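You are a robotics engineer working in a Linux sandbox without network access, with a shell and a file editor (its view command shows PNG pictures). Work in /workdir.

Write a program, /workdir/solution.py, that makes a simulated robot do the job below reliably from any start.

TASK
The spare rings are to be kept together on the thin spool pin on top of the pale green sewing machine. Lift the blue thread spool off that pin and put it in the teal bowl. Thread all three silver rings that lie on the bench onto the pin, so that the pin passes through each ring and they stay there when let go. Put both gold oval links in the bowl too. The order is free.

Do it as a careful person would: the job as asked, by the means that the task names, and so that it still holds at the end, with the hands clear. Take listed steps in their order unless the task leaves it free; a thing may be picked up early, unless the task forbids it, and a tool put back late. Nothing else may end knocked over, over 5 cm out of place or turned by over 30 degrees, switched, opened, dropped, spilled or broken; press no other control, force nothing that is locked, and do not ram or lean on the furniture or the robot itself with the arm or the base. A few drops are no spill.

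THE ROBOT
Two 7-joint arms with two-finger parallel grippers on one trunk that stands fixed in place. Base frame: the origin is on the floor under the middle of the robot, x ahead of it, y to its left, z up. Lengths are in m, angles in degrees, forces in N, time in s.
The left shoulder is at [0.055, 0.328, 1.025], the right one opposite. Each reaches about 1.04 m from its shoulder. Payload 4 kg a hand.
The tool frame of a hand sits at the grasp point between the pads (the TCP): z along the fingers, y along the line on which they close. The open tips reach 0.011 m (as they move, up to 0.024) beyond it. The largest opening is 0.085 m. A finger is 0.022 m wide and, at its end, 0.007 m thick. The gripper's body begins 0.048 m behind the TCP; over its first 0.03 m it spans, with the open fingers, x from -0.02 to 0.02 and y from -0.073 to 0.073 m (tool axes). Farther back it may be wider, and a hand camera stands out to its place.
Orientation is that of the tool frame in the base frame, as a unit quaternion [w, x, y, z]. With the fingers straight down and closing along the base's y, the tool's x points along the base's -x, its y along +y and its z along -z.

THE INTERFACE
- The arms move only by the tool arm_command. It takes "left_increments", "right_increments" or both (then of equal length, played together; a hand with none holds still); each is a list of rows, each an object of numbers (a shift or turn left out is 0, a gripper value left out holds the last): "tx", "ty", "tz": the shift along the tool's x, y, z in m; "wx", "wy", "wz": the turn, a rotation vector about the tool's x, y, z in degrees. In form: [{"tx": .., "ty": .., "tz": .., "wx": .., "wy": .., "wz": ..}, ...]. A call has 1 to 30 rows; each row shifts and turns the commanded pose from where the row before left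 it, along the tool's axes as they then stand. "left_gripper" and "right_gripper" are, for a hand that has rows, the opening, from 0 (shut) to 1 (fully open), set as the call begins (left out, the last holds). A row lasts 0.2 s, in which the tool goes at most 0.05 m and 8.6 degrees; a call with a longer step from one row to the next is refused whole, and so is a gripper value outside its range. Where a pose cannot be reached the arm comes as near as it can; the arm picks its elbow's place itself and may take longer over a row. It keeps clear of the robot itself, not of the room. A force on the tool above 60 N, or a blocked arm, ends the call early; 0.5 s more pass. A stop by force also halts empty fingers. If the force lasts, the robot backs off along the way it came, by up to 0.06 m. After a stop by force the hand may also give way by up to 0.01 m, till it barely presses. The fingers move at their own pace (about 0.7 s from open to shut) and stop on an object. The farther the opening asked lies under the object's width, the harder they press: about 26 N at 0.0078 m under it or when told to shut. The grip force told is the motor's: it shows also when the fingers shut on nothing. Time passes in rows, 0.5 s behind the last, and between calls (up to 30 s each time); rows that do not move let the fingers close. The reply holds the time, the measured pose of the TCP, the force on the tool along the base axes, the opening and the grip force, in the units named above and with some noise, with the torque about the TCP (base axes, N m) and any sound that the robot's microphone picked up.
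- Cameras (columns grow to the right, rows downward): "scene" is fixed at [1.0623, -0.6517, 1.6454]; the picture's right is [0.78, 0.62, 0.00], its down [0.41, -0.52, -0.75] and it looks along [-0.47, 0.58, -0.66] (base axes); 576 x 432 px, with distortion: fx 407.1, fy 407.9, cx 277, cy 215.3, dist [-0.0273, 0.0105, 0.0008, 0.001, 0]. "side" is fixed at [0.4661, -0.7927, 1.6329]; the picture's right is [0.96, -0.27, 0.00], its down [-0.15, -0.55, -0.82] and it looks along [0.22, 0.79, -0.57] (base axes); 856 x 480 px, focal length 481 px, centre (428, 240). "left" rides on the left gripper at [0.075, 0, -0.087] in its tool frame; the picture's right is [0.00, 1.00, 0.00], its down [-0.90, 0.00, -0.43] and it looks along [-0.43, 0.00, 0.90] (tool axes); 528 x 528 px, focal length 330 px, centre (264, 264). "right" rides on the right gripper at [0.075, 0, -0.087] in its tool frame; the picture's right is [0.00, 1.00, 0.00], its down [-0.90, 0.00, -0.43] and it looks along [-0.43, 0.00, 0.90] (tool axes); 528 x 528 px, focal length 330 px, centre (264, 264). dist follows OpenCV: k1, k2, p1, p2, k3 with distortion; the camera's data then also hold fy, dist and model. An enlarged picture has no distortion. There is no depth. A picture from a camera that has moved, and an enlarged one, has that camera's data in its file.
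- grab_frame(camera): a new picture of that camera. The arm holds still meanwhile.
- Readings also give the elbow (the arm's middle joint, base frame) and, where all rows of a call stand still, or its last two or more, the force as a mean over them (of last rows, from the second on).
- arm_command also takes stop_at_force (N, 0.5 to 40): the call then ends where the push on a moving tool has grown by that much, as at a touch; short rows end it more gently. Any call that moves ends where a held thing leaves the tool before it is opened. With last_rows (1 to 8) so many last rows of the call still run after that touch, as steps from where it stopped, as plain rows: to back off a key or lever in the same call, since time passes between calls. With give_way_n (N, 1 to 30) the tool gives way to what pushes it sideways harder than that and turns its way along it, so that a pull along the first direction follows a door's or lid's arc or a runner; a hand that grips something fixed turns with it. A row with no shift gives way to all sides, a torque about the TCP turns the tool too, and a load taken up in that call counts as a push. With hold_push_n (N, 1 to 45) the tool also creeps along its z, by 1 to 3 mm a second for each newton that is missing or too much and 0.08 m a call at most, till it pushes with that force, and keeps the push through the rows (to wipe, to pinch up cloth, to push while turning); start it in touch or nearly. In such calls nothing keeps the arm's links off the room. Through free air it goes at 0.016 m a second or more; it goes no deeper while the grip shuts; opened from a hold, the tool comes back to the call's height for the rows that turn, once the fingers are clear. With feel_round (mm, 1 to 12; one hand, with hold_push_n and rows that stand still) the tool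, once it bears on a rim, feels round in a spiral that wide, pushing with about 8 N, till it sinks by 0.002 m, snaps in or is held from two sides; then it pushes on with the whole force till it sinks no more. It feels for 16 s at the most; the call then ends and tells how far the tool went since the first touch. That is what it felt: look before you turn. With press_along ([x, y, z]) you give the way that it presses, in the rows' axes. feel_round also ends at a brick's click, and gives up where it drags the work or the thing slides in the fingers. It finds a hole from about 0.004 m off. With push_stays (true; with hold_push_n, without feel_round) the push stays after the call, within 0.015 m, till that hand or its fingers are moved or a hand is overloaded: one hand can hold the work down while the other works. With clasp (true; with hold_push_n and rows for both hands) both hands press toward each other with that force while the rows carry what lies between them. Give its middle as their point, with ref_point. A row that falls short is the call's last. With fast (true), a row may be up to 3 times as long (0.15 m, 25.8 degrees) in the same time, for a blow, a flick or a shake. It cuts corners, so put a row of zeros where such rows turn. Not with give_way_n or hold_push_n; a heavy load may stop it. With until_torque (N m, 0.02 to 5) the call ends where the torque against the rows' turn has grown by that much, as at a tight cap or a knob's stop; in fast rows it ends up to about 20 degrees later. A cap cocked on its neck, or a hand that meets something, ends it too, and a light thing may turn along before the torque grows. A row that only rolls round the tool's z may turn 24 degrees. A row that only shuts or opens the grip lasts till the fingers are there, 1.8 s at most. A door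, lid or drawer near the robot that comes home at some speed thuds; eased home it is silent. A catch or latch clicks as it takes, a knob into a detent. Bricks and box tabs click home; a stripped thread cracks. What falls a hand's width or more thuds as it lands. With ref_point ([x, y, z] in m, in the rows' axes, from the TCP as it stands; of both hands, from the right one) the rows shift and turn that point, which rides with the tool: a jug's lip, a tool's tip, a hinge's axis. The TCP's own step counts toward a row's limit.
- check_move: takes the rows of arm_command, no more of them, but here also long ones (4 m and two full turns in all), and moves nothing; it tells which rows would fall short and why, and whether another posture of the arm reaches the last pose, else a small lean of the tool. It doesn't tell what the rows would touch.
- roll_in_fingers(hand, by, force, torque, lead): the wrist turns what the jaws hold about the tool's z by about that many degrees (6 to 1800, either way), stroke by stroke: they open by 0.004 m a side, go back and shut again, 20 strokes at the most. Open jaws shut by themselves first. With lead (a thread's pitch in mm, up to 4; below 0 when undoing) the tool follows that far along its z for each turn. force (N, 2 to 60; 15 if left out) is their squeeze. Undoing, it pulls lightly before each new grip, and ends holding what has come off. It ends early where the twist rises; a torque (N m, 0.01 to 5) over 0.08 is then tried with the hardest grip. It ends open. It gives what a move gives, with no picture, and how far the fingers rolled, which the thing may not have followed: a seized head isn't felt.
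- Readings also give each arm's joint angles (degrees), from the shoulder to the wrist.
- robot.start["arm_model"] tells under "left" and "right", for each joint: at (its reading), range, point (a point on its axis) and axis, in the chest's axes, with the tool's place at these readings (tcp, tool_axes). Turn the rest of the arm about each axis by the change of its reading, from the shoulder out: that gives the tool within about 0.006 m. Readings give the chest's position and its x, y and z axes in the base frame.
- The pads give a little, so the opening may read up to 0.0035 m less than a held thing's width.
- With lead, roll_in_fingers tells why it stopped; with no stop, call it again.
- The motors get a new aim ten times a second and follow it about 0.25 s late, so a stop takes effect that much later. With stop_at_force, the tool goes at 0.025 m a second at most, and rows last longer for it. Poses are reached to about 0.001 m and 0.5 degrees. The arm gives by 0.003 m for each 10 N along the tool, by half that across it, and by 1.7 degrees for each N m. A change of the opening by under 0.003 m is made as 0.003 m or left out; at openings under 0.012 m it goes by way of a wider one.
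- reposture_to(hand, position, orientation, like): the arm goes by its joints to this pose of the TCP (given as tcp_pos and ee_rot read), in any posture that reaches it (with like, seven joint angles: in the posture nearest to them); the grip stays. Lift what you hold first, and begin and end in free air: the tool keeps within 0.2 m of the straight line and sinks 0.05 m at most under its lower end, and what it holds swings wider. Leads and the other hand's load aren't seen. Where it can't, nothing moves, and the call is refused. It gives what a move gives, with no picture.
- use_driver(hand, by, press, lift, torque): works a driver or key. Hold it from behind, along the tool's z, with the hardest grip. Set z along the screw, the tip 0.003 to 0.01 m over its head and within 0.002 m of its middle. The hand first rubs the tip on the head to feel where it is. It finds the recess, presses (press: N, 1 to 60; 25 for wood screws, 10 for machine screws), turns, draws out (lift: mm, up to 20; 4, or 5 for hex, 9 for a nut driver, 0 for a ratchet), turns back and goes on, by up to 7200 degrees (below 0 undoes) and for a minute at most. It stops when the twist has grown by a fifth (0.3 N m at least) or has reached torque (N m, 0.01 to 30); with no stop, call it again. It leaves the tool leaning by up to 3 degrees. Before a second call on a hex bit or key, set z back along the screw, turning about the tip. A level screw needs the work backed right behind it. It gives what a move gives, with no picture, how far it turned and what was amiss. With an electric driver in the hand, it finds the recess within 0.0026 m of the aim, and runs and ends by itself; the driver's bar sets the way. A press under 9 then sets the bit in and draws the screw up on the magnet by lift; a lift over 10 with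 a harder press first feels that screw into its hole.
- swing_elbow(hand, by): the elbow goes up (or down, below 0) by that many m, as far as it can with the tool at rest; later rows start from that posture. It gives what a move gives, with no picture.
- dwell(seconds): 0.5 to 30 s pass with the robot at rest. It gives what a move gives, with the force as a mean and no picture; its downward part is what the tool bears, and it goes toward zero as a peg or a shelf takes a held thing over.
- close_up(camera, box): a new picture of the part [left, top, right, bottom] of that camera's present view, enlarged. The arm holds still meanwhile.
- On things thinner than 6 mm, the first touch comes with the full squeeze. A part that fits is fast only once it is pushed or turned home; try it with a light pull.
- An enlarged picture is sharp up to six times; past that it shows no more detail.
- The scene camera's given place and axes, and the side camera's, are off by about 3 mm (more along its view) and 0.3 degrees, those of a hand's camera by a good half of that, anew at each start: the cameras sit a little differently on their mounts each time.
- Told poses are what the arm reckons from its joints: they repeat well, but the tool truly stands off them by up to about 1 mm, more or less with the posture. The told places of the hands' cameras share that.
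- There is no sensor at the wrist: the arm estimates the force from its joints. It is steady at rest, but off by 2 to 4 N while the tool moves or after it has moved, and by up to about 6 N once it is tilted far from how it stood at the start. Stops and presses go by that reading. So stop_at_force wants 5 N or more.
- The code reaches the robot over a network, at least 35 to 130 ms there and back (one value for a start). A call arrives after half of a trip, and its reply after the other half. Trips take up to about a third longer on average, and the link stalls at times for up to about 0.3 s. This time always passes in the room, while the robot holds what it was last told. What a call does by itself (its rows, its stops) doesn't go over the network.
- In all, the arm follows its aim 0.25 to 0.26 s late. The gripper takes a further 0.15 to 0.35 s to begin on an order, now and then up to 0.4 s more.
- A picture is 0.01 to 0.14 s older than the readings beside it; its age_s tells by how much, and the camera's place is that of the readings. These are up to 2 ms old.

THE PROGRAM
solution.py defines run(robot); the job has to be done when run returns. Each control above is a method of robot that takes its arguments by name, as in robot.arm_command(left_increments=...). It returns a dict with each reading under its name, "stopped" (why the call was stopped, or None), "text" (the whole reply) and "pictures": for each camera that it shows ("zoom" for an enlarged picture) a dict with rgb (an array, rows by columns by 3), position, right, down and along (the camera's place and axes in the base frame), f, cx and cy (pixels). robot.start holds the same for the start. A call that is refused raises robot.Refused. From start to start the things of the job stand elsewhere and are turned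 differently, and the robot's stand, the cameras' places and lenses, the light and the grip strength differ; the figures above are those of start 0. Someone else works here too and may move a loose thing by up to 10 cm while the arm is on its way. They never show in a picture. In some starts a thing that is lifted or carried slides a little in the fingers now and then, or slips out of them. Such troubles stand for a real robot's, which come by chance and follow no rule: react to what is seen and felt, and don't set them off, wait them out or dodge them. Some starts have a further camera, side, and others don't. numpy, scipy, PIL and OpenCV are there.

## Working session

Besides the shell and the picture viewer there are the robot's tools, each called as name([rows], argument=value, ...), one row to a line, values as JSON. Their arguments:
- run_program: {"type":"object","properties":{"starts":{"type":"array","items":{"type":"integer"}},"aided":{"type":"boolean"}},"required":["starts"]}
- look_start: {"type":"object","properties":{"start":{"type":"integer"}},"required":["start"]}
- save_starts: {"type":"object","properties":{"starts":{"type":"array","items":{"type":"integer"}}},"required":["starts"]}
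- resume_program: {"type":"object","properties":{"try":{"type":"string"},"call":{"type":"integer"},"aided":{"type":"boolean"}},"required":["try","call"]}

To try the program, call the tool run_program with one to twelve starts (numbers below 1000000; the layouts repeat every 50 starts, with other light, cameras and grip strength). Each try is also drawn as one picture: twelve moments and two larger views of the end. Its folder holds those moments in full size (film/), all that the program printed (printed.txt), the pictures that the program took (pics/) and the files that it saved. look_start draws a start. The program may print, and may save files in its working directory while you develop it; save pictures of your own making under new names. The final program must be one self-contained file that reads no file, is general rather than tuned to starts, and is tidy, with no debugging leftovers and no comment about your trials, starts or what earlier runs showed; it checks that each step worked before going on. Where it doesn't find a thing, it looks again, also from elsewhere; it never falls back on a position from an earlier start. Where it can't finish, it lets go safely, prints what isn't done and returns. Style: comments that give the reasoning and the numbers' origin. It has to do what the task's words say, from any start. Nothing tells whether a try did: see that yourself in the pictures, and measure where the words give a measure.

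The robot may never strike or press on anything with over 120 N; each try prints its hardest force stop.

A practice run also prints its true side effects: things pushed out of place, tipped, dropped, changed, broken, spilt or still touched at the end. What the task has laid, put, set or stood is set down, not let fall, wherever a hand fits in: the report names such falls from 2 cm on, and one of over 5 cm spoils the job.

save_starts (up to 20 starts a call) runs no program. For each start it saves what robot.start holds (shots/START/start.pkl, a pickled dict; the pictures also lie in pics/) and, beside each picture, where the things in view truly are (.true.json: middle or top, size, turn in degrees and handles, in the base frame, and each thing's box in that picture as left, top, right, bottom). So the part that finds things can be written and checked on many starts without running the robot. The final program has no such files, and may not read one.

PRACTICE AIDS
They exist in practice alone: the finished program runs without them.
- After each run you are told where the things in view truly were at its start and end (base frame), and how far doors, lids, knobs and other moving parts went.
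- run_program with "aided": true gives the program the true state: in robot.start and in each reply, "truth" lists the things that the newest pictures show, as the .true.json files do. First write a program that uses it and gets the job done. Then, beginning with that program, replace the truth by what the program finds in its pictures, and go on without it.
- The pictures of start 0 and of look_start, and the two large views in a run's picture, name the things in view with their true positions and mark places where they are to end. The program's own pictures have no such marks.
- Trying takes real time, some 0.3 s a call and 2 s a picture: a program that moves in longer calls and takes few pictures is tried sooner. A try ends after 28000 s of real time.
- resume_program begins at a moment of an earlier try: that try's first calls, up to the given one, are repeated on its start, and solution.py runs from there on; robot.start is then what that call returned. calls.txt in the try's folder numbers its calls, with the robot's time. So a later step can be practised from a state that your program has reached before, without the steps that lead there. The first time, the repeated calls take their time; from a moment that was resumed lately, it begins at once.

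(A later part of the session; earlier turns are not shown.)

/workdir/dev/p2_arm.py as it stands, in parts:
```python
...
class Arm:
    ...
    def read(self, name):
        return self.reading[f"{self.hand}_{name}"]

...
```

run_program(starts=[4,5,6,7,8,9,22,23], aided=true)

```text
start 4: the program ran to its end; ended at 236 s after 130 calls; force stops 0; side effects: none; picture: runs/014_start4/film.png
truly, at the start (base frame, m): thread spool middle [0.885, -0.05, 1.092], turned -90.0 degrees; bowl middle [0.639, 0.256, 0.831], turned 166.0 degrees; harness ring middle [0.81, -0.227, 0.803], turned 21.0 degrees; spool pin top [0.885, -0.05, 1.07], turned -90.0 degrees; harness ring middle [0.73, -0.219, 0.803], turned -170.0 degrees; harness ring middle [0.664, -0.017, 0.803], turned 74.0 degrees; hook link middle [0.595, -0.053, 0.802], turned -51.0 degrees; hook link middle [0.576, 0.03, 0.802], turned -113.0 degrees
truly, at the end (base frame, m): thread spool middle [0.648, 0.252, 0.828], turned -102.0 degrees; bowl middle [0.639, 0.256, 0.831], turned 166.0 degrees; harness ring middle [0.884, -0.051, 1.073], turned 32.0 degrees; spool pin top [0.885, -0.05, 1.07], turned -90.0 degrees; harness ring middle [0.884, -0.05, 1.079], turned -161.0 degrees; harness ring middle [0.883, -0.05, 1.085], turned 61.0 degrees; hook link middle [0.635, 0.258, 0.806], turned -12.0 degrees; hook link middle [0.64, 0.257, 0.811], turned -134.0 degrees
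truly, parts that move: sewing machine hand wheel turns from 0 (shut) to 360 (open) degrees: -0 at the start, -0 to -0 on the way, -0 at the end; sewing machine start button slides from 0 (shut) to 3 (open) mm: -0 at the start, -0 to -0 on the way, -0 at the end; presser foot lifter slides from 0 (shut) to 30 (open) mm: 0.3 at the start, 0.3 to 0.3 on the way, 0.3 at the end; bells drawer slides from 0 (shut) to 120 (open) mm: 0 at the start, 0 to 0 on the way, 0 at the end
0.888] yaw -170.0
  over pin: t 176.4 right [ 0.8744 -0.0532  1.1416 18.739  54.2676] gap 0.0422 F [-1.1, -2.6, -0.1] q [175.1, -59.7, 99.2, 47.9, 86.3, 54.8, -30.5] 
   over pin slid [ 0.5852  0.0537 -0.3639] at [ 0.884 -0.05   1.123] tilt 6 [1.117, 1.128] yaw -161.0
  down: t 179.7 right [ 0.8744 -0.0534  1.0975 18.7902 54.537 ] gap 0.0422 F [-1.4, -2.9, 5.2] q [172.7, -61.5, 101.6, 55.1, 89.9, 50.3, -37.2] 
   stack 0.0033 False
   after pin   at [ 0.884 -0.05   1.079] tilt 1 [1.075, 1.082] yaw -161.0
GRASP ring [ 0.664 -0.017  0.803] right [ 0.657  -0.0206  0.8233 27.3976 48.    ] open 0.057 cost 0.2 None
  look: t 187.0 right [ 0.61   -0.0441  0.9037 27.398  48.1307] gap 0.0562 F [-0.7, -2.2, 1.5] q [160.8, -60.0, 104.9, 117.8, 123.5, 53.0, -92.8] 
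  shut: t 191.5 right [ 0.6566 -0.0207  0.8233 27.2399 48.2187] gap 0.0403 F [-1.0, -2.1, 3.4] q [166.2, -71.7, 112.1, 109.4, 134.6, 52.5, -93.4] 
   off [-0.38   -0.0615  0.028 ]
SETBACK ring it left the fingers
  state: t 160.0 left [ 0.3723  0.5479  1.1905 34.8811 24.9367] gap 0.0851 F [0.0, 1.3, -0.1] q [-127.8, -24.8, -54.0, 91.7, -34.8, 82.4, 36.3] 
  state: t 193.0 right [ 0.6314 -0.0339  0.8748 27.2399 48.2187] gap 0.0292 F [-1.8, -1.3, 0.7] q [163.2, -64.4, 108.1, 114.4, 127.8, 52.8, -93.0] stopped in row 6 (right hand): the held thing left the tool;
SURVEY [('ring', array([ 0.657, -0.022,  0.803]))]
GRASP ring [ 0.657 -0.022  0.803] right [ 0.65   -0.0256  0.8233 27.2937 48.    ] open 0.057 cost 0.2 None
  look: t 211.9 right [ 0.6046 -0.0502  0.9049 27.2481 47.8681] gap 0.0573 F [-2.0, -2.9, 0.7] q [160.7, -56.3, 108.1, 119.0, 123.6, 49.4, -96.0] 
  shut: t 217.4 right [ 0.6499 -0.025   0.823  27.2399 48.2187] gap 0.0407 F [-0.6, -2.5, 4.3] q [166.3, -69.6, 114.4, 111.0, 135.6, 51.1, -96.8] 
   off [-0.0734  0.6257 -0.272 ]
   lifted slid [ 0.5253 -0.3524 -0.3751] at [ 0.61  -0.046  0.885] tilt 0 [0.882, 0.888] yaw 69.0
  over pin: t 224.5 right [ 0.8743 -0.0537  1.1432 18.6953 54.4033] gap 0.0407 F [-0.5, -2.8, 0.5] q [175.2, -59.1, 100.6, 47.8, 85.1, 54.2, -30.4] 
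   over pin slid [ 0.4624 -0.7161 -1.1814] at [ 0.883 -0.05   1.125] tilt 6 [1.118, 1.131] yaw 61.0
  down: t 228.0 right [ 0.8746 -0.0532  1.1037 18.6299 54.3767] gap 0.0403 F [-1.2, -2.4, 2.5] q [173.2, -60.6, 102.6, 54.1, 88.2, 50.3, -36.3] stopped in row 13 (right hand): the force on the tool change
   stack 0.0095 True
   after pin   at [ 0.883 -0.05   1.085] tilt 1 [1.081, 1.088] yaw 61.0
DONE {'link': 2, 'spool': 1, 'ring': 3}

start 5: the program ran to its end; ended at 183 s after 106 calls; force stops 0; side effects: none; picture: runs/014_start5/film.png
truly, at the start (base frame, m): thread spool middle [0.885, 0.0, 1.092], turned -90.0 degrees; bowl middle [0.644, 0.336, 0.831], turned 128.0 degrees; harness ring middle [0.702, 0.118, 0.803], turned 173.0 degrees; spool pin top [0.885, 0.0, 1.07], turned -90.0 degrees; harness ring middle [0.741, -0.148, 0.803], turned 40.0 degrees; harness ring middle [0.536, -0.115, 0.803], turned -160.0 degrees; hook link middle [0.627, -0.204, 0.802], turned -108.0 degrees; hook link middle [0.699, 0.005, 0.802], turned 96.0 degrees
truly, at the end (base frame, m): thread spool middle [0.65, 0.335, 0.828], turned -92.0 degrees; bowl middle [0.644, 0.336, 0.831], turned 128.0 degrees; harness ring middle [0.885, 0.0, 1.073], turned 171.0 degrees; spool pin top [0.885, 0.0, 1.07], turned -90.0 degrees; harness ring middle [0.885, 0.0, 1.079], turned 54.0 degrees; harness ring middle [0.887, 0.001, 1.085], turned -138.0 degrees; hook link middle [0.642, 0.337, 0.806], turned -6.0 degrees; hook link middle [0.64, 0.335, 0.811], turned 176.0 degrees
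truly, parts that move: sewing machine hand wheel turns from 0 (shut) to 360 (open) degrees: -0 at the start, -0 to -0 on the way, -0 at the end; sewing machine start button slides from 0 (shut) to 3 (open) mm: -0 at the start, -0 to -0 on the way, -0 at the end; presser foot lifter slides from 0 (shut) to 30 (open) mm: 0.3 at the start, 0.3 to 0.3 on the way, 0.3 at the end; ribbon drawer slides from 0 (shut) to 340 (open) mm: 0 at the start, 0 to 0 on the way, 0 at the end; bells drawer slides from 0 (shut) to 120 (open) mm: 0 at the start, 0 to 0 on the way, 0 at the end
2, 29.9, -11.2] 
   over pin slid [ 0.527  -0.4989  0.0032] at [0.885 0.    1.123] tilt 10 [1.115, 1.13] yaw 170.0
  down: t 125.2 left [  0.8739   0.0035   1.0937 -21.9718  58.2254] gap 0.0407 F [1.4, -1.1, 1.2] q [16.3, 47.3, -13.4, 53.8, 22.0, 22.2, -13.9] 
   stack -0.0010 False
   after pin   at [ 0.885 -0.001  1.073] tilt 1 [1.069, 1.076] yaw 171.0
GRASP ring [ 0.741 -0.148  0.803] left [  0.7345  -0.1435   0.8233 -35.0637  48.    ] open 0.057 cost 0.2 None
  look: t 132.2 left [  0.6928  -0.1136   0.904  -35.2665  48.0101] gap 0.0584 F [1.5, -2.0, 0.1] q [33.8, 46.3, -1.8, 84.2, 28.0, 1.6, -26.8] 
  shut: t 137.1 left [  0.7351  -0.1441   0.8231 -35.3143  48.2856] gap 0.0405 F [1.0, -2.2, 2.8] q [34.8, 59.2, 0.0, 73.1, 26.9, -0.7, -26.6] 
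   off [ 0.5719 -0.6424 -0.172 ]
   lifted slid [ 0.0449  0.4752 -0.9223] at [ 0.698 -0.118  0.885] tilt 0 [0.881, 0.888] yaw 40.0
  over pin: t 144.2 left [  0.8746   0.0035   1.1418 -21.7122  58.0748] gap 0.0405 F [1.4, -2.4, -1.7] q [16.2, 46.6, -15.3, 46.4, 20.5, 30.4, -11.0] 
   over pin slid [-0.1922  0.3333  0.1147] at [ 0.885 -0.001  1.123] tilt 10 [1.116, 1.13] yaw 54.0
  down: t 147.6 left [  0.8752   0.0037   1.0974 -21.5649  58.4711] gap 0.0405 F [2.2, -2.1, 2.1] q [16.8, 47.3, -12.5, 53.2, 21.3, 22.5, -13.8] 
   stack 0.0027 False
   after pin   at [0.885 0.    1.079] tilt 1 [1.075, 1.082] yaw 53.0
GRASP ring [ 0.536 -0.115  0.803] left [  0.5302  -0.1096   0.8233 -43.0718  48.    ] open 0.057 cost 0.2 None
  look: t 155.0 left [  0.4925  -0.0746   0.9043 -42.9648  48.2482] gap 0.0573 F [0.3, -0.6, -0.5] q [51.7, 30.5, 11.7, 121.7, 13.8, -20.7, -16.3] 
  shut: t 160.1 left [  0.5299  -0.1096   0.8231 -43.1836  48.113 ] gap 0.0416 F [-0.4, -0.7, 1.9] q [50.3, 45.2, 10.8, 113.7, 12.1, -27.3, -16.1] 
   off [-0.324   0.0003 -0.172 ]
   lifted slid [0.8979 0.085  1.0324] at [ 0.498 -0.08   0.885] tilt 0 [0.882, 0.888] yaw -160.0
  over pin: t 171.7 left [  0.8751   0.0047   1.142  -21.9952  57.9247] gap 0.0416 F [0.6, -2.4, 0.5] q [10.2, 49.1, -32.9, 45.6, 40.9, 33.8, -20.0] 
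   over pin slid [-0.0237  0.2755  0.7045] at [0.886 0.    1.123] tilt 10 [1.116, 1.131] yaw -139.0
  down: t 175.1 left [  0.8751   0.0053   1.1032 -21.9952  57.9247] gap 0.0416 F [1.9, -2.1, 1.6] q [10.2, 49.4, -29.4, 51.5, 42.0, 27.5, -24.0] stopped in row 13 (left hand): the force on the tool changed
   stack 0.0085 True
   after pin   at [0.887 0.001 1.085] tilt 1 [1.081, 1.088] yaw -138.0
DONE {'link': 2, 'spool': 1, 'ring': 3}

start 6: the program ran to its end; ended at 170 s after 84 calls; force stops 0; side effects: harness ring is still touched; picture: runs/014_start6/film.png
truly, at the start (base frame, m): thread spool middle [0.885, -0.05, 1.092], turned -90.0 degrees; bowl middle [0.63, 0.247, 0.831], turned 114.0 degrees; harness ring middle [0.537, -0.233, 0.803], turned -166.0 degrees; spool pin top [0.885, -0.05, 1.07], turned -90.0 degrees; harness ring middle [0.838, -0.322, 0.803], turned -3.0 degrees; harness ring middle [0.57, 0.015, 0.803], turned 98.0 degrees; hook link middle [0.59, 0.089, 0.802], turned -94.0 degrees; hook link middle [0.658, 0.055, 0.802], turned -124.0 degrees
truly, at the end (base frame, m): thread spool middle [0.632, 0.249, 0.828], turned -102.0 degrees; bowl middle [0.63, 0.247, 0.831], turned 114.0 degrees; harness ring middle [0.883, -0.049, 1.073], turned -140.0 degrees; spool pin top [0.885, -0.05, 1.07], turned -90.0 degrees; harness ring middle [0.765, -0.07, 1.142], turned -2.0 degrees; harness ring middle [0.57, 0.015, 0.803], turned 98.0 degrees; hook link middle [0.628, 0.248, 0.806], turned -135.0 degrees; hook link middle [0.631, 0.247, 0.811], turned -136.0 degrees; sewing machine hand wheel middle [0.885, -0.159, 1.02], turned to -0.0 degrees (shut 0.0, open 360.0); sewing machine start button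 middle [0.822, -0.075, 0.9], slid to -0.0 (shut 0.0, open 0.003); sewing machine middle [0.885, 0.05, 0.955], turned -90.0 degrees; presser foot lifter middle [0.892, 0.211, 0.922], slid to 0.0003 (shut 0.0, open 0.03)
truly, parts that move: sewing machine hand wheel turns from 0 (shut) to 360 (open) degrees: -0 at the start, -0 to -0 on the way, -0 at the end; sewing machine start button slides from 0 (shut) to 3 (open) mm: -0 at the start, -0 to -0 on the way, -0 at the end; presser foot lifter slides from 0 (shut) to 30 (open) mm: 0.3 at the start, 0.3 to 0.3 on the way, 0.3 at the end; ribbon drawer slides from 0 (shut) to 340 (open) mm: 0 at the start, 0 to 0 on the way, 0 at the end; bells drawer slides from 0 (shut) to 120 (open) mm: 0 at the start, 0 to 0 on the way, 0 at the end
t [ 0.886 -0.051  1.143] tilt 1 [1.121, 1.166] yaw -90.0
  over bowl: t 110.3 left [ 0.6242  0.2476  0.9279 -8.1377  4.6941] gap 0.0317 F [-0.5, -0.8, 1.8] q [-15.2, 45.7, -47.0, 74.4, 35.4, 69.4, -24.6] 
   over bowl slid [0.4292 0.057  0.8828] at [0.621 0.248 0.915] tilt 65 [0.886, 0.944] yaw -87.0
  touched in bowl: t 114.8 left [ 0.632   0.2462  0.8484 -8.1372  4.8083] gap 0.0317 F [-1.3, -1.7, 2.9] q [-13.5, 51.2, -42.5, 78.7, 38.5, 59.7, -27.2] stopped in row 11 (left hand): the force on the tool changed
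   after bowl   at [0.632 0.249 0.828] tilt 90 [0.809, 0.848] yaw -102.0
GRASP ring [ 0.537 -0.233  0.803] left [  0.5319  -0.227    0.8233 -49.7331  48.    ] open 0.057 cost 0.4 None
  look: t 122.8 left [  0.4978  -0.1868   0.9059 -49.7628  48.0492] gap 0.0572 F [-0.6, 1.2, -1.3] q [25.2, 43.7, -37.7, 103.9, 122.2, 23.3, -108.4] 
  shut: t 127.7 left [  0.5325  -0.2274   0.8226 -49.3535  48.0918] gap 0.0416 F [1.3, -1.4, 3.8] q [27.2, 58.6, -38.7, 94.5, 130.5, 28.5, -109.2] 
   off [ 0.6106 -0.4333 -0.672 ]
   lifted slid [ 0.482  -0.2679 -1.3662] at [ 0.503 -0.193  0.886] tilt 0 [0.883, 0.889] yaw -165.0
  over pin: t 140.1 left [  0.8738  -0.0455   1.1443 -24.4935  60.0923] gap 0.0416 F [-1.8, -1.9, 0.2] q [10.3, 55.2, -50.9, 41.6, 64.0, 38.3, -27.8] 
   over pin slid [ 0.3364 -0.1338 -1.1515] at [ 0.884 -0.05   1.127] tilt 12 [1.118, 1.135] yaw -139.0
  down: t 143.6 left [  0.8731  -0.0448   1.0966 -24.603   59.9828] gap 0.0416 F [0.1, -1.2, 2.2] q [9.4, 55.4, -45.8, 49.1, 67.0, 31.3, -35.7] 
   stack 0.0017 False
   after pin   at [ 0.883 -0.049  1.073] tilt 1 [1.069, 1.076] yaw -140.0
GRASP ring [ 0.838 -0.322  0.803] right [ 0.8301 -0.3221  0.8233  0.5892 48.    ] open 0.057 cost 0.2 None
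  look: t 156.5 right [ 0.7774 -0.3243  0.9034  0.4188 47.901 ] gap 0.0572 F [-2.7, 0.6, 0.7] q [150.1, -50.1, 133.2, 97.8, 113.5, 27.2, -91.5] 
  shut: t 161.9 right [ 0.8313 -0.3215  0.8258  0.4652 48.1573] gap 0.0416 F [-3.4, 0.5, 5.9] q [153.8, -63.2, 134.4, 87.6, 122.4, 28.7, -93.2] 
   off [1.2065 0.5813 2.528 ]
   lifted slid [-2.3767 -1.5553  1.1202] at [ 0.786 -0.322  0.883] tilt 0 [0.88, 0.886] yaw -3.0
SETBACK ring the right arm did not get there (None)
  state: t 152.2 left [ 0.3682  0.5463  1.192  35.1914 25.3215] gap 0.0559 F [-0.9, -1.4, 0.5] q [-58.8, -9.5, -18.2, 93.0, -5.4, 70.8, 5.6] 
  state: t 170.1 right [ 0.7571 -0.0719  1.1648  0.8147 48.1587] gap 0.0416 F [-3.2, -0.1, 0.5] q [175.3, -51.4, 93.8, 62.9, 94.9, 78.7, -59.9] 
STILL HELD

start 7: the program crashed; ended at 242 s after 118 calls; force stops 0; side effects: sewing machine is still touched; picture: runs/014_start7/film.png
truly, at the start (base frame, m): thread spool middle [0.885, 0.0, 1.092], turned -90.0 degrees; bowl middle [0.7, 0.079, 0.831], turned -121.0 degrees; harness ring middle [0.533, -0.232, 0.803], turned -40.0 degrees; spool pin top [0.885, 0.0, 1.07], turned -90.0 degrees; harness ring middle [0.889, -0.187, 0.803], turned -179.0 degrees; harness ring middle [0.611, -0.057, 0.803], turned -116.0 degrees; hook link middle [0.533, -0.112, 0.802], turned -175.0 degrees; hook link middle [0.577, 0.176, 0.802], turned 66.0 degrees
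truly, at the end (base frame, m): thread spool middle [0.699, 0.083, 0.828], turned -115.0 degrees; bowl middle [0.7, 0.079, 0.831], turned -121.0 degrees; harness ring middle [0.886, -0.001, 1.073], turned -11.0 degrees; spool pin top [0.885, 0.0, 1.07], turned -90.0 degrees; harness ring middle [0.879, -0.009, 1.078], turned -161.0 degrees; harness ring middle [0.893, -0.007, 1.083], turned -76.0 degrees; hook link middle [0.7, 0.079, 0.806], turned -158.0 degrees; hook link middle [0.697, 0.073, 0.811], turned 31.0 degrees; sewing machine hand wheel middle [0.885, -0.109, 1.02], turned to -0.0 degrees (shut 0.0, open 360.0); sewing machine middle [0.885, 0.1, 0.955], turned -90.0 degrees; sewing machine start button middle [0.822, -0.025, 0.9], slid to -0.0 (shut 0.0, open 0.003); presser foot lifter middle [0.892, 0.261, 0.922], slid to 0.0003 (shut 0.0, open 0.03); sewing machine cord middle [1.083, -0.169, 0.841]; entry stamp middle [1.065, -0.2, 0.84], turned -90.0 degrees; sewing machine plug middle [1.23, -0.2, 0.959], turned -90.0 degrees; bells drawer middle [1.143, -0.319, 1.256], slid to 0.0 (shut 0.0, open 0.12)
truly, parts that move: sewing machine hand wheel turns from 0 (shut) to 360 (open) degrees: -0 at the start, -0 to -0 on the way, -0 at the end; sewing machine start button slides from 0 (shut) to 3 (open) mm: -0 at the start, -0 to -0 on the way, -0 at the end; presser foot lifter slides from 0 (shut) to 30 (open) mm: 0.3 at the start, 0.3 to 0.3 on the way, 0.3 at the end; ribbon drawer slides from 0 (shut) to 340 (open) mm: 0 at the start, 0 to 0 on the way, 0 at the end; bells drawer slides from 0 (shut) to 120 (open) mm: 0 at the start, 0 to 0 on the way, 0 at the end
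0.0697  0.0814 -0.1209] at [ 0.568 -0.026  0.886] tilt 0 [0.883, 0.889] yaw -115.0
  over pin: t 239.9 left [  0.8745   0.0035   1.1436 -21.6658  58.209 ] gap 0.0408 F [2.0, 4.4, 2.3] q [35.9, 48.0, 38.8, 47.8, 132.4, -35.3, -156.3] 
   over pin slid [-0.3796 -0.0636  1.3814] at [ 0.886 -0.001  1.124] tilt 10 [1.118, 1.131] yaw -100.0
SETBACK ring it left the fingers
  state: t 242.4 left [  0.8747   0.004    1.1122 -21.6304  58.3915] gap 0.0036 F [0.3, 3.9, 7.3] q [36.0, 48.3, 36.3, 52.9, 129.7, -30.1, -151.5] stopped in row 10 (left hand): the held thing left the tool;
  state: t 213.7 right [  0.3715  -0.5514   1.1867 -34.8079  24.9083] gap 0.0552 F [2.1, 0.0, -0.6] q [-45.3, -8.3, -7.0, 93.4, -3.1, 69.9, 3.7] 
Traceback (most recent call last):
  File "solution.py", line 871, in work
    self.onto_pin(grasp.arm, thing, grasp.pose)
    ~~~~~~~~~~~~~^^^^^^^^^^^^^^^^^^^^^^^^^^^^^^
  File "solution.py", line 847, in onto_pin
    touched = arm.feel(down, step=0.004)
  File "solution.py", line 375, in feel
    return not all(self.play(part, stop_at_force=6) for part in parts)
               ~~~^^^^^^^^^^^^^^^^^^^^^^^^^^^^^^^^^^^^^^^^^^^^^^^^^^^^
  File "solution.py", line 375, in <genexpr>
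    return not all(self.play(part, stop_at_force=6) for part in parts)
                   ~~~~~~~~~^^^^^^^^^^^^^^^^^^^^^^^
  File "solution.py", line 356, in play
    raise Dropped("it left the fingers")
<run_path>.Dropped: it left the fingers

During handling of the above exception, another exception occurred:

Traceback (most recent call last):
  File "solution.py", line 889, in run
    Job(robot).work()
    ~~~~~~~~~~~~~~~^^
  File "solution.py", line 882, in work
    self.survey()
    ~~~~~~~~~~~^^
  File "solution.py", line 714, in survey
    self.take_over(arm)
    ~~~~~~~~~~~~~~^^^^^
  File "solution.py", line 699, in take_over
    other.travel(self.site, self.parking(other))
    ~~~~~~~~~~~~^^^^^^^^^^^^^^^^^^^^^^^^^^^^^^^^
  File "solution.py", line 438, in travel
    self.move(*self.route(site, goal, shun), step=0.04 if self.load is None else 0.025, **options)
               ~~~~~~~~~~^^^^^^^^^^^^^^^^^^
  File "solution.py", line 432, in route
    raise Setback(f"no free way for the {self.hand} hand")
<run_path>.Setback: no free way for the left hand

start 8: the program ran to its end; ended at 229 s after 125 calls; force stops 0; side effects: none; picture: runs/014_start8/film.png
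truly, at the start (base frame, m): thread spool middle [0.885, -0.05, 1.092], turned -90.0 degrees; bowl middle [0.611, 0.213, 0.831], turned 106.0 degrees; harness ring middle [0.664, -0.139, 0.803], turned -85.0 degrees; spool pin top [0.885, -0.05, 1.07], turned -90.0 degrees; harness ring middle [0.791, -0.28, 0.803], turned -135.0 degrees; harness ring middle [0.552, -0.171, 0.803], turned -31.0 degrees; hook link middle [0.655, 0.075, 0.802], turned -112.0 degrees; hook link middle [0.743, 0.281, 0.802], turned -100.0 degrees
truly, at the end (base frame, m): thread spool middle [0.619, 0.214, 0.828], turned -108.0 degrees; bowl middle [0.611, 0.213, 0.831], turned 106.0 degrees; harness ring middle [0.885, -0.049, 1.073], turned 170.0 degrees; spool pin top [0.885, -0.05, 1.07], turned -90.0 degrees; harness ring middle [0.887, -0.049, 1.079], turned -119.0 degrees; harness ring middle [0.886, -0.048, 1.085], turned 9.0 degrees; hook link middle [0.608, 0.214, 0.806], turned -135.0 degrees; hook link middle [0.604, 0.215, 0.811], turned 179.0 degrees
truly, parts that move: sewing machine hand wheel turns from 0 (shut) to 360 (open) degrees: -0 at the start, -0 to -0 on the way, -0 at the end; sewing machine start button slides from 0 (shut) to 3 (open) mm: -0 at the start, -0 to -0 on the way, -0 at the end; presser foot lifter slides from 0 (shut) to 30 (open) mm: 0.3 at the start, 0.3 to 0.3 on the way, 0.3 at the end; bells drawer slides from 0 (shut) to 120 (open) mm: 0 at the start, 0 to 0 on the way, 0 at the end; ribbon drawer slides from 0 (shut) to 340 (open) mm: 0 at the start, 0 to 0 on the way, 0 at the end
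.2, -43.6, 44.0, 49.8, 42.5, -21.9] 
   over pin slid [-0.2865 -1.0771  0.425 ] at [ 0.885 -0.049  1.123] tilt 6 [1.117, 1.129] yaw 169.0
  down: t 168.8 right [ 0.876  -0.0535  1.0939 18.7801 54.0903] gap 0.042 F [0.0, 0.7, -0.8] q [3.9, 50.6, -39.7, 51.6, 51.7, 34.8, -27.4] 
   stack -0.0003 False
   after pin   at [ 0.885 -0.049  1.073] tilt 1 [1.069, 1.076] yaw 170.0
GRASP ring [ 0.791 -0.28   0.803] right [ 0.7831 -0.2805  0.8233  3.9124 48.    ] open 0.057 cost 0.2 None
  look: t 176.5 right [ 0.7319 -0.2851  0.9057  3.8063 47.9421] gap 0.0559 F [0.7, 0.2, -1.2] q [15.3, 37.3, 17.0, 106.1, 38.0, -13.6, -43.3] 
  shut: t 182.0 right [ 0.7837 -0.2825  0.8244  3.6423 48.3091] gap 0.0408 F [0.4, -0.1, 4.3] q [15.8, 51.2, 19.3, 97.4, 32.2, -19.0, -41.9] 
   off [ 0.5885 -1.9605  1.128 ]
   lifted slid [ 0.0428 -2.0174  1.5994] at [ 0.74  -0.282  0.883] tilt 0 [0.88, 0.886] yaw -135.0
  over pin: t 190.9 right [ 0.8757 -0.054   1.1426 18.6302 54.1239] gap 0.0408 F [-0.6, 0.4, -1.1] q [7.7, 47.9, -32.0, 44.4, 36.9, 39.4, -17.2] 
   over pin slid [ 0.5486 -1.4476  1.2486] at [ 0.886 -0.049  1.123] tilt 6 [1.117, 1.129] yaw -120.0
  down: t 194.2 right [ 0.8763 -0.0537  1.0987 18.6815 54.3932] gap 0.0404 F [0.6, 2.0, 3.1] q [7.6, 48.2, -28.7, 51.6, 38.4, 31.7, -21.4] 
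   stack 0.0045 False
   after pin   at [ 0.887 -0.049  1.079] tilt 1 [1.075, 1.082] yaw -119.0
GRASP ring [ 0.552 -0.171  0.803] right [  0.5447  -0.168    0.8233 -22.0941  48.    ] open 0.057 cost 0.3 None
  look: t 202.3 right [  0.4974  -0.1487   0.9064 -21.7344  48.0248] gap 0.0583 F [0.2, 0.7, 0.5] q [75.7, 32.1, 35.5, 124.8, 73.1, 27.4, -136.1] 
  shut: t 207.2 right [  0.5444  -0.1683   0.8242 -22.5081  48.2741] gap 0.0408 F [-1.5, 0.9, 4.8] q [65.6, 46.6, 32.7, 122.7, 101.9, 21.3, -167.4] 
   off [-0.2737 -0.274   0.928 ]
   lifted slid [ 0.1155 -0.4909  1.0674] at [ 0.504 -0.151  0.885] tilt 0 [0.882, 0.888] yaw -31.0
  over pin: t 217.3 right [ 0.8749 -0.0538  1.1412 18.3253 54.3609] gap 0.0408 F [0.8, 1.1, 0.6] q [12.4, 45.7, -17.8, 45.6, 21.8, 36.3, -11.2] 
   over pin slid [ 0.6363 -1.381   0.7654] at [ 0.885 -0.049  1.122] tilt 6 [1.116, 1.127] yaw 9.0
  down: t 220.8 right [ 0.8756 -0.0531  1.1047 18.4776 54.3687] gap 0.0408 F [-0.9, 1.7, 0.9] q [12.5, 46.2, -16.0, 51.3, 22.4, 30.1, -13.2] stopped in row 13 (right hand): the force on the tool change
   stack 0.0105 True
   after pin   at [ 0.886 -0.048  1.085] tilt 1 [1.081, 1.088] yaw 9.0
DONE {'link': 2, 'spool': 1, 'ring': 3}

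start 9: the program ran to its end; ended at 285 s after 150 calls; force stops 0; side effects: none; picture: runs/014_start9/film.png
truly, at the start (base frame, m): thread spool middle [0.885, -0.05, 1.092], turned -90.0 degrees; bowl middle [0.606, 0.256, 0.831], turned -54.0 degrees; harness ring middle [0.741, -0.05, 0.803], turned 13.0 degrees; spool pin top [0.885, -0.05, 1.07], turned -90.0 degrees; harness ring middle [0.815, -0.208, 0.803], turned 7.0 degrees; harness ring middle [0.552, 0.037, 0.803], turned -137.0 degrees; hook link middle [0.586, 0.136, 0.802], turned 179.0 degrees; hook link middle [0.535, -0.102, 0.802], turned -116.0 degrees
truly, at the end (base frame, m): thread spool middle [0.615, 0.257, 0.828], turned -100.0 degrees; bowl middle [0.606, 0.256, 0.831], turned -54.0 degrees; harness ring middle [0.89, -0.049, 1.073], turned 11.0 degrees; spool pin top [0.885, -0.05, 1.07], turned -90.0 degrees; harness ring middle [0.884, -0.052, 1.079], turned -101.0 degrees; harness ring middle [0.886, -0.05, 1.085], turned -145.0 degrees; hook link middle [0.604, 0.256, 0.806], turned 168.0 degrees; hook link middle [0.605, 0.259, 0.811], turned -1.0 degrees
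truly, parts that move: sewing machine hand wheel turns from 0 (shut) to 360 (open) degrees: -0 at the start, -0 to -0 on the way, -0 at the end; sewing machine start button slides from 0 (shut) to 3 (open) mm: -0 at the start, -0 to -0 on the way, -0 at the end; presser foot lifter slides from 0 (shut) to 30 (open) mm: 0.3 at the start, 0.3 to 0.3 on the way, 0.3 at the end; bells drawer slides from 0 (shut) to 120 (open) mm: 0 at the start, 0 to 0 on the way, 0 at the end; ribbon drawer slides from 0 (shut) to 340 (open) mm: 0 at the start, 0 to 0 on the way, 0 at the end
.0851 F [1.0, -0.1, 1.0] q [47.1, 32.1, 133.3, 94.5, 137.8, -90.2, -134.2] 
  state: t 215.3 right [ 0.8651 -0.0528  1.1487 23.1717 52.6588] gap 0.0 F [0.8, -2.8, -0.9] q [36.6, 50.5, 59.9, 45.8, 111.7, -52.7, -147.8] stopped in row 21 (right hand): the held thing left the tool
SURVEY [('ring', array([ 0.754, -0.167,  0.803])), ('ring', array([0.552, 0.037, 0.803]))]
GRASP ring [ 0.754 -0.167  0.803] right [ 0.7463 -0.1688  0.8233 13.2368 48.    ] open 0.057 cost 0.2 None
  look: t 233.7 right [ 0.6948 -0.1794  0.9043 13.0146 47.8527] gap 0.057 F [1.4, -1.2, 0.9] q [53.3, 50.7, 64.3, 111.1, 62.4, -41.1, -85.7] 
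  shut: t 238.6 right [ 0.747  -0.1691  0.824  13.5705 48.1213] gap 0.0419 F [3.0, -3.0, 3.9] q [47.5, 63.8, 59.3, 102.3, 51.7, -43.2, -83.9] 
   off [ 0.6968 -0.2895  0.728 ]
   lifted slid [-0.6547 -0.067   0.9847] at [ 0.704 -0.179  0.885] tilt 180 [0.882, 0.888] yaw -106.0
  over pin: t 245.8 right [ 0.8748 -0.0531  1.1425 19.0112 54.361 ] gap 0.0419 F [1.4, -1.9, 0.9] q [40.4, 54.1, 70.3, 47.6, 104.3, -51.8, -150.0] 
   over pin slid [-1.2296  0.066   0.3941] at [ 0.884 -0.05   1.122] tilt 174 [1.116, 1.128] yaw -101.0
  down: t 249.3 right [ 0.875  -0.0537  1.0999 18.8993 54.4279] gap 0.0419 F [2.3, -2.6, 4.3] q [42.2, 55.4, 67.9, 54.2, 101.3, -47.0, -143.9] 
   stack 0.0057 False
   after pin   at [ 0.884 -0.051  1.079] tilt 179 [1.075, 1.082] yaw -101.0
GRASP ring [0.552 0.037 0.803] right [ 0.5449  0.0334  0.8233 26.7467 48.    ] open 0.057 cost 0.2 None
  look: t 257.0 right [ 0.4979  0.0093  0.9055 26.8648 48.1815] gap 0.056 F [1.6, -1.3, -0.5] q [92.0, 46.6, 70.9, 128.5, 50.6, -34.6, -81.2] 
  shut: t 261.6 right [ 0.545   0.0334  0.8236 26.8193 48.1573] gap 0.0403 F [2.5, -2.2, 2.2] q [84.0, 63.0, 64.9, 121.0, 40.7, -42.3, -82.6] 
   off [ 0.0609 -0.0415  0.328 ]
   lifted slid [-0.6971  0.0424  0.4795] at [0.505 0.013 0.885] tilt 0 [0.882, 0.888] yaw -137.0
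  over pin: t 273.0 right [ 0.875  -0.0531  1.1426 18.6983 54.192 ] gap 0.0403 F [2.1, -1.5, 0.0] q [40.0, 53.4, 67.9, 47.1, 107.2, -51.0, -151.2] 
   over pin slid [-0.8086  0.2695  1.0996] at [ 0.885 -0.05   1.122] tilt 6 [1.116, 1.127] yaw -145.0
  down: t 276.7 right [ 0.8746 -0.0537  1.1055 18.6299 54.3767] gap 0.0403 F [2.0, -1.7, 1.0] q [41.7, 54.2, 65.7, 53.6, 104.3, -46.1, -145.2] stopped in row 13 (right hand): the force on the tool change
   stack 0.0113 True
   after pin   at [ 0.886 -0.05   1.085] tilt 1 [1.081, 1.088] yaw -145.0
DONE {'link': 2, 'spool': 1, 'ring': 3}

start 22: the program ran to its end; ended at 178 s after 105 calls; force stops 0; side effects: none; picture: runs/014_start22/film.png
truly, at the start (base frame, m): thread spool middle [0.661, 0.59, 1.092], turned -45.0 degrees; bowl middle [0.337, 0.573, 0.831], turned -56.0 degrees; harness ring middle [0.776, 0.47, 0.803], turned -164.0 degrees; spool pin top [0.661, 0.59, 1.07], turned -45.0 degrees; harness ring middle [0.827, 0.402, 0.803], turned -92.0 degrees; harness ring middle [0.588, 0.404, 0.803], turned -38.0 degrees; hook link middle [0.482, 0.384, 0.802], turned 160.0 degrees; hook link middle [0.41, 0.343, 0.802], turned -132.0 degrees; presser foot lifter middle [0.481, 0.78, 0.922], slid to 0.0003 (shut 0.0, open 0.03)
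truly, at the end (base frame, m): thread spool middle [0.336, 0.572, 0.835], turned -27.0 degrees; bowl middle [0.337, 0.573, 0.831], turned -56.0 degrees; harness ring middle [0.662, 0.59, 1.073], turned 158.0 degrees; spool pin top [0.661, 0.59, 1.07], turned -45.0 degrees; harness ring middle [0.661, 0.592, 1.079], turned -84.0 degrees; harness ring middle [0.662, 0.591, 1.085], turned 8.0 degrees; hook link middle [0.336, 0.571, 0.806], turned -138.0 degrees; hook link middle [0.334, 0.57, 0.811], turned -143.0 degrees; sewing machine middle [0.59, 0.661, 0.955], turned -45.0 degrees; sewing machine start button middle [0.634, 0.528, 0.9], slid to -0.0 (shut 0.0, open 0.003); sewing machine hand wheel middle [0.739, 0.513, 1.02], turned to -0.0 degrees (shut 0.0, open 360.0)
truly, parts that move: presser foot lifter slides from 0 (shut) to 30 (open) mm: 0.3 at the start, 0.3 to 0.3 on the way, 0.3 at the end; sewing machine hand wheel turns from 0 (shut) to 360 (open) degrees: -0 at the start, -0 to -0 on the way, -0 at the end; sewing machine start button slides from 0 (shut) to 3 (open) mm: -0 at the start, -0 to -0 on the way, -0 at the end; ribbon drawer slides from 0 (shut) to 340 (open) mm: 0 at the start, 0 to 0 on the way, 0 at the end; bells drawer slides from 0 (shut) to 120 (open) mm: 0 at the start, 0 to 0 on the way, 0 at the end
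 59.1, 85.3, -40.6, 42.2, 30.3] 
   over pin slid [0.1209 0.1128 1.0968] at [0.662 0.589 1.12 ] tilt 1 [1.117, 1.123] yaw 158.0
  down: t 119.9 left [ 0.6555  0.5865  1.0951 23.3762 44.0677] gap 0.0403 F [-0.5, -1.3, 3.7] q [13.5, 24.5, 53.9, 92.0, -45.3, 34.3, 36.0] 
   stack 0.0012 False
   after pin   at [0.661 0.589 1.073] tilt 1 [1.069, 1.076] yaw 158.0
GRASP ring [0.827 0.402 0.803] left [ 0.821   0.4003  0.8239 15.3709 44.    ] open 0.057 cost 0.0 None
  look: t 130.6 left [ 0.7739  0.3869  0.9094 15.4603 44.1434] gap 0.058 F [-0.6, -2.3, 1.5] q [18.7, 43.3, 30.7, 92.5, -56.0, 8.8, 34.0] 
  shut: t 135.0 left [ 0.8214  0.4004  0.8257 15.3264 44.206 ] gap 0.0409 F [-2.4, -3.4, 5.5] q [7.9, 54.0, 16.8, 83.9, -56.1, 1.0, 37.2] 
   off [0.4367 0.0595 1.8285]
   lifted slid [-0.2107 -0.0711  0.6628] at [0.78  0.39  0.888] tilt 0 [0.885, 0.891] yaw -92.0
  over pin: t 144.6 left [ 0.6543  0.5877  1.1416 23.555  44.1749] gap 0.0409 F [-1.0, -1.0, 1.0] q [16.5, 23.7, 60.3, 85.9, -42.5, 42.1, 31.9] 
   over pin slid [-0.3636 -0.7472  0.6893] at [0.66  0.591 1.12 ] tilt 0 [1.117, 1.123] yaw -84.0
  down: t 148.3 left [ 0.6544  0.5885  1.1008 23.555  44.1749] gap 0.0409 F [-0.9, -1.5, 2.4] q [14.9, 25.0, 57.1, 91.4, -47.4, 36.2, 37.4] stopped in row 13 (left hand): the force on the tool changed
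   stack 0.0069 True
   after pin   at [0.66  0.591 1.079] tilt 1 [1.075, 1.082] yaw -84.0
GRASP ring [0.588 0.404 0.803] left [  0.5822   0.4063   0.8239 -22.0097  44.    ] open 0.057 cost 0.1 None
  look: t 156.6 left [  0.5364   0.4243   0.9095 -22.0861  44.2118] gap 0.058 F [-2.2, -0.7, -0.1] q [1.0, 29.9, 45.4, 127.7, -93.4, 56.5, 134.9] 
  shut: t 161.7 left [  0.5818   0.4072   0.825  -21.877   44.1372] gap 0.0403 F [-1.7, -0.7, 4.9] q [1.4, 45.2, 39.2, 124.9, -111.1, 59.0, 144.4] 
   off [-0.3957  0.8537  1.1285]
   lifted slid [0.6366 1.0528 1.63  ] at [0.543 0.421 0.888] tilt 0 [0.885, 0.891] yaw -38.0
  over pin: t 168.7 left [ 0.6553  0.5871  1.1427 23.0509 43.9465] gap 0.0403 F [-0.6, -2.3, 1.2] q [20.6, 27.2, 69.5, 85.5, -50.0, 46.5, 36.9] 
   over pin slid [0.1603 0.3465 2.6861] at [0.663 0.59  1.12 ] tilt 0 [1.117, 1.124] yaw 7.0
  down: t 172.1 left [ 0.6562  0.5874  1.1067 23.4351 43.8812] gap 0.0403 F [-1.8, -1.5, 2.5] q [19.8, 28.4, 67.0, 90.2, -53.8, 41.5, 41.0] stopped in row 12 (left hand): the force on the tool changed
   stack 0.0128 True
   after pin   at [0.662 0.591 1.085] tilt 1 [1.081, 1.088] yaw 8.0
DONE {'link': 2, 'spool': 1, 'ring': 3}

start 23: the program crashed; ended at 76 s after 42 calls; force stops 0; side effects: hook link was dropped, not set down; hook link was let fall 9 cm into its place; picture: runs/014_start23/film.png
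truly, at the start (base frame, m): thread spool middle [0.696, 0.555, 1.092], turned -45.0 degrees; bowl middle [0.358, 0.581, 0.831], turned -134.0 degrees; harness ring middle [0.518, 0.545, 0.803], turned 60.0 degrees; spool pin top [0.696, 0.555, 1.07], turned -45.0 degrees; harness ring middle [0.757, 0.378, 0.803], turned -16.0 degrees; harness ring middle [0.641, 0.209, 0.803], turned -28.0 degrees; hook link middle [0.644, 0.438, 0.802], turned 148.0 degrees; hook link middle [0.47, 0.327, 0.802], turned 148.0 degrees; sewing machine start button middle [0.67, 0.493, 0.9], slid to -0.0 (shut 0.0, open 0.003); sewing machine middle [0.626, 0.626, 0.955], turned -45.0 degrees; sewing machine hand wheel middle [0.774, 0.478, 1.02], turned to -0.0 degrees (shut 0.0, open 360.0)
truly, at the end (base frame, m): 
truly, parts that move: sewing machine start button slides from 0 (shut) to 3 (open) mm: -0 at the start, -0 to -0 on the way, -0 at the end; sewing machine hand wheel turns from 0 (shut) to 360 (open) degrees: -0 at the start, -0 to -0 on the way, -0 at the end; presser foot lifter slides from 0 (shut) to 30 (open) mm: 0.3 at the start, 0.3 to 0.3 on the way, 0.3 at the end; ribbon drawer slides from 0 (shut) to 340 (open) mm: 0 at the start, 0 to 0 on the way, 0 at the end
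, -0.6] q [4.5, 32.3, 32.3, 135.4, 85.2, -43.6, -33.5] 
   off [ 0.0499 -0.1679  0.0359]
   lifted slid [-0.2391 -0.0485 -0.2171] at [0.44  0.349 0.897] tilt 0 [0.895, 0.899] yaw 148.0
SETBACK link it left the fingers
  state: t 71.6 left [  0.3551   0.5522   0.9248 -37.0393  32.3437] gap 0.0 F [1.6, 1.1, -1.6] q [-27.5, 25.7, 48.2, 117.9, 127.6, -70.8, -37.9] stopped in row 10 (left hand): the held thing left the tool;
  state: t 18.7 right [  0.3714  -0.5479   1.1899 -35.1177  25.1236] gap 0.0852 F [0.1, 0.6, 1.1] q [-31.0, -8.9, 3.5, 93.5, 0.6, 70.3, -0.6] 
Traceback (most recent call last):
  File "solution.py", line 873, in work
    self.into_bowl(grasp.arm, thing)
    ~~~~~~~~~~~~~~^^^^^^^^^^^^^^^^^^
  File "solution.py", line 823, in into_bowl
    arm.travel(site, backed(pose, 0.085), shun=self.shun(thing))
    ~~~~~~~~~~^^^^^^^^^^^^^^^^^^^^^^^^^^^^^^^^^^^^^^^^^^^^^^^^^^
  File "solution.py", line 438, in travel
    self.move(*self.route(site, goal, shun), step=0.04 if self.load is None else 0.025, **options)
    ~~~~~~~~~^^^^^^^^^^^^^^^^^^^^^^^^^^^^^^^^^^^^^^^^^^^^^^^^^^^^^^^^^^^^^^^^^^^^^^^^^^^^^^^^^^^^^
  File "solution.py", line 368, in move
    self.play(part, **options)
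    ~~~~~~~~~^^^^^^^^^^^^^^^^^
  File "solution.py", line 356, in play
    raise Dropped("it left the fingers")
<run_path>.Dropped: it left the fingers

During handling of the above exception, another exception occurred:

Traceback (most recent call last):
  File "solution.py", line 889, in run
    Job(robot).work()
    ~~~~~~~~~~~~~~~^^
  File "solution.py", line 882, in work
    self.survey()
    ~~~~~~~~~~~^^
  File "solution.py", line 715, in survey
    arm.travel(site, pose, gap=FULL_GAP)
    ~~~~~~~~~~^^^^^^^^^^^^^^^^^^^^^^^^^^
  File "solution.py", line 438, in travel
    self.move(*self.route(site, goal, shun), step=0.04 if self.load is None else 0.025, **options)
    ~~~~~~~~~^^^^^^^^^^^^^^^^^^^^^^^^^^^^^^^^^^^^^^^^^^^^^^^^^^^^^^^^^^^^^^^^^^^^^^^^^^^^^^^^^^^^^
  File "solution.py", line 369, in move
    self.check_arrival(part[-1])
    ~~~~~~~~~~~~~~~~~~^^^^^^^^^^
  File "solution.py", line 336, in check_arrival
    raise Setback(f"the {self.hand} arm did not get there ({self.reading['stopped']})")
<run_path>.Setback: the left arm did not get there (None)
```

```bash
cd /workdir; python3 - <<'E'
import re,glob
for f in sorted(glob.glob('runs/01[34]_*/printed.txt')):
    L=open(f).read().split('\n'); out=[]; kind=None
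    for i,l in enumerate(L):
        if l.startswith('GRASP'): kind=l.split()[1]; 
        m=re.match(r'  shut: t ([\d.]+) .*gap ([\d.]+)',l)
        if m: t0=float(m[1]); out.append(f'{kind[0]}{float(m[2])*1000:.1f}')
        if l.startswith('SETBACK'):
            st=[x for x in L[i+1:i+3] if 'stopped' in x]
            if st:
                m=re.match(r'  state: t ([\d.]+) \w+ \[(.*?)\] gap ([\d.]+)',st[0]); out.append(f'<LOST +{float(m[1])-t0:.1f}s z{float(m[2].split()[2]):.2f} g{float(m[3])*1000:.0f}>')
            else: out.append('<'+l[8:50]+'>')
        if 'MOVED' in l: out.append('<'+l.strip()[:50]+'>')
    print(f[5:16],' '.join(out))
E
grep -h "left the tool" runs/014_start9/calls.txt | head -3; grep -E "lifted|over (pin|bowl) slid" runs/014_start[479]/printed.txt | cut -c6-100
```

```text
013_start0/ l0.0 <link the jaws shut to 0 mm on the link> l24.8 l24.5 s31.6 r41.7 r41.1 <LOST +4.8s z1.04 g18> r40.5 r40.8 <LOST +6.8s z1.17 g23> r41.7 <LOST +3.5s z0.94 g20>
013_start28 l25.0 l25.0 s30.8 r41.0 r41.7 r41.7
014_start22 l24.8 l24.5 s31.7 r40.3 r40.9 r40.3
014_start23 l24.8 l24.5 <LOST +4.8s z0.92 g0>
014_start4/ l24.4 l24.8 s31.4 r40.3 <ring the right arm did not get there (None> r42.2 r40.3 <LOST +1.5s z0.87 g29> r40.7
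014_start5/ l24.4 l24.8 s31.6 r40.7 r40.5 r41.6
014_start6/ l24.7 l24.7 s31.7 r41.6 r41.6 <ring the right arm did not get there (None>
014_start7/ l0.0 <link the jaws shut to 0 mm on the link> l24.4 l24.4 s31.6 r40.8 r40.8 r41.2 <LOST +18.5s z1.11 g4>
014_start8/ l24.8 l24.8 s31.6 r40.8 <LOST +6.8s z1.17 g0> r42.0 r40.8 r40.8
014_start9/ l25.0 l24.3 <LOST +1.4s z0.86 g0> l25.0 s31.7 r40.6 r40.6 <LOST +8.1s z1.14 g3> r40.3 <LOST +8.9s z1.15 g0> r41.9 r40.3
014_start4/printed.txt:   lifted slid [-0.5189  0.4989 -1.1554] at [ 0.563 -0.015  0.888] tilt 
014_start4/printed.txt:   over bowl slid [-0.8482  0.0219 -1.1013] at [0.609 0.26  0.902] tilt 
014_start4/printed.txt:   lifted slid [0.2121 0.9683 0.1026] at [ 0.558 -0.015  0.887] tilt 0 [
014_start4/printed.txt:   over bowl slid [ 0.4016  0.1557 -0.4196] at [0.613 0.23  0.896] tilt 
014_start4/printed.txt:   lifted slid [ 0.0682  0.3349 -0.3916] at [ 0.885 -0.05   1.144] tilt 
014_start4/printed.txt:   over bowl slid [0.0645 0.6523 0.1196] at [0.633 0.256 0.914] tilt 65 
014_start4/printed.txt:   lifted slid [ 0.3433 -0.5041 -0.1997] at [ 0.758 -0.234  0.886] tilt 
014_start4/printed.txt:   over pin slid [ 0.0692 -0.2066 -0.4064] at [ 0.885 -0.051  1.124] til
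014_start4/printed.txt:   lifted slid [ 0.348   0.2594 -0.0009] at [ 0.678 -0.228  0.885] tilt 
014_start4/printed.txt:   over pin slid [ 0.5852  0.0537 -0.3639] at [ 0.884 -0.05   1.123] til
014_start4/printed.txt:   lifted slid [ 0.5253 -0.3524 -0.3751] at [ 0.61  -0.046  0.885] tilt 
014_start4/printed.txt:   over pin slid [ 0.4624 -0.7161 -1.1814] at [ 0.883 -0.05   1.125] til
014_start7/printed.txt:   lifted slid [-0.2517  1.7247 -0.6204] at [ 0.524 -0.184  0.894] tilt 
014_start7/printed.txt:   over bowl slid [-0.856   1.285  -1.1926] at [0.676 0.063 0.901] tilt 
014_start7/printed.txt:   lifted slid [0.3641 1.1721 0.528 ] at [0.558 0.131 0.886] tilt 0 [0.8
014_start7/printed.txt:   over bowl slid [0.1734 1.2312 0.3944] at [0.677 0.062 0.902] tilt 29 
014_start7/printed.txt:   lifted slid [ 1.1283 -0.0696  0.0005] at [ 0.885 -0.001  1.146] tilt 
014_start7/printed.txt:   over bowl slid [ 0.6524 -0.0949  0.2183] at [0.689 0.084 0.917] tilt 
014_start7/printed.txt:   lifted slid [ 0.1959 -0.5807  0.6666] at [ 0.5   -0.191  0.884] tilt 
014_start7/printed.txt:   over pin slid [0.6819 0.2035 1.0976] at [ 0.886 -0.001  1.125] tilt 1
014_start7/printed.txt:   lifted slid [0.4005 1.4485 0.6944] at [ 0.838 -0.198  0.884] tilt 0 [
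014_start7/printed.txt:   over pin slid [-0.3144  0.671   0.4911] at [ 0.884 -0.002  1.124] til
014_start7/printed.txt:   lifted slid [-0.0697  0.0814 -0.1209] at [ 0.568 -0.026  0.886] tilt 
014_start7/printed.txt:   over pin slid [-0.3796 -0.0636  1.3814] at [ 0.886 -0.001  1.124] til
014_start9/printed.txt:   lifted slid [ 0.7272 -0.2173  0.3298] at [0.538 0.136 0.887] tilt 0 [
014_start9/printed.txt:   over bowl slid [ 0.4099 -0.1387  0.3761] at [0.579 0.259 0.901] tilt 
014_start9/printed.txt:   lifted slid [0.2129 0.3389 0.0837] at [ 0.54  -0.062  0.887] tilt 0 [
014_start9/printed.txt:   over bowl slid [ 0.4301 -0.1125  0.0991] at [0.579 0.26  0.902] tilt 
014_start9/printed.txt:   lifted slid [-0.1301  0.655   1.1392] at [ 0.885 -0.051  1.144] tilt 
014_start9/printed.txt:   over bowl slid [0.0023 0.1919 0.4229] at [0.599 0.257 0.913] tilt 65 
014_start9/printed.txt:   lifted slid [-0.3596  0.8171  0.6148] at [ 0.693 -0.071  0.884] tilt 
014_start9/printed.txt:   over pin slid [-0.5682  1.0645  1.0512] at [ 0.887 -0.051  1.121] til
014_start9/printed.txt:   lifted slid [-0.952   0.8128  0.4498] at [ 0.766 -0.226  0.884] tilt 
014_start9/printed.txt:   lifted slid [ 0.0484 -0.3664  0.8077] at [0.528 0.074 0.885] tilt 180
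014_start9/printed.txt:   lifted slid [-0.6547 -0.067   0.9847] at [ 0.704 -0.179  0.885] tilt 
014_start9/printed.txt:   over pin slid [-1.2296  0.066   0.3941] at [ 0.884 -0.05   1.122] til
014_start9/printed.txt:   lifted slid [-0.6971  0.0424  0.4795] at [0.505 0.013 0.885] tilt 0 [
014_start9/printed.txt:   over pin slid [-0.8086  0.2695  1.0996] at [ 0.885 -0.05   1.122] til
```

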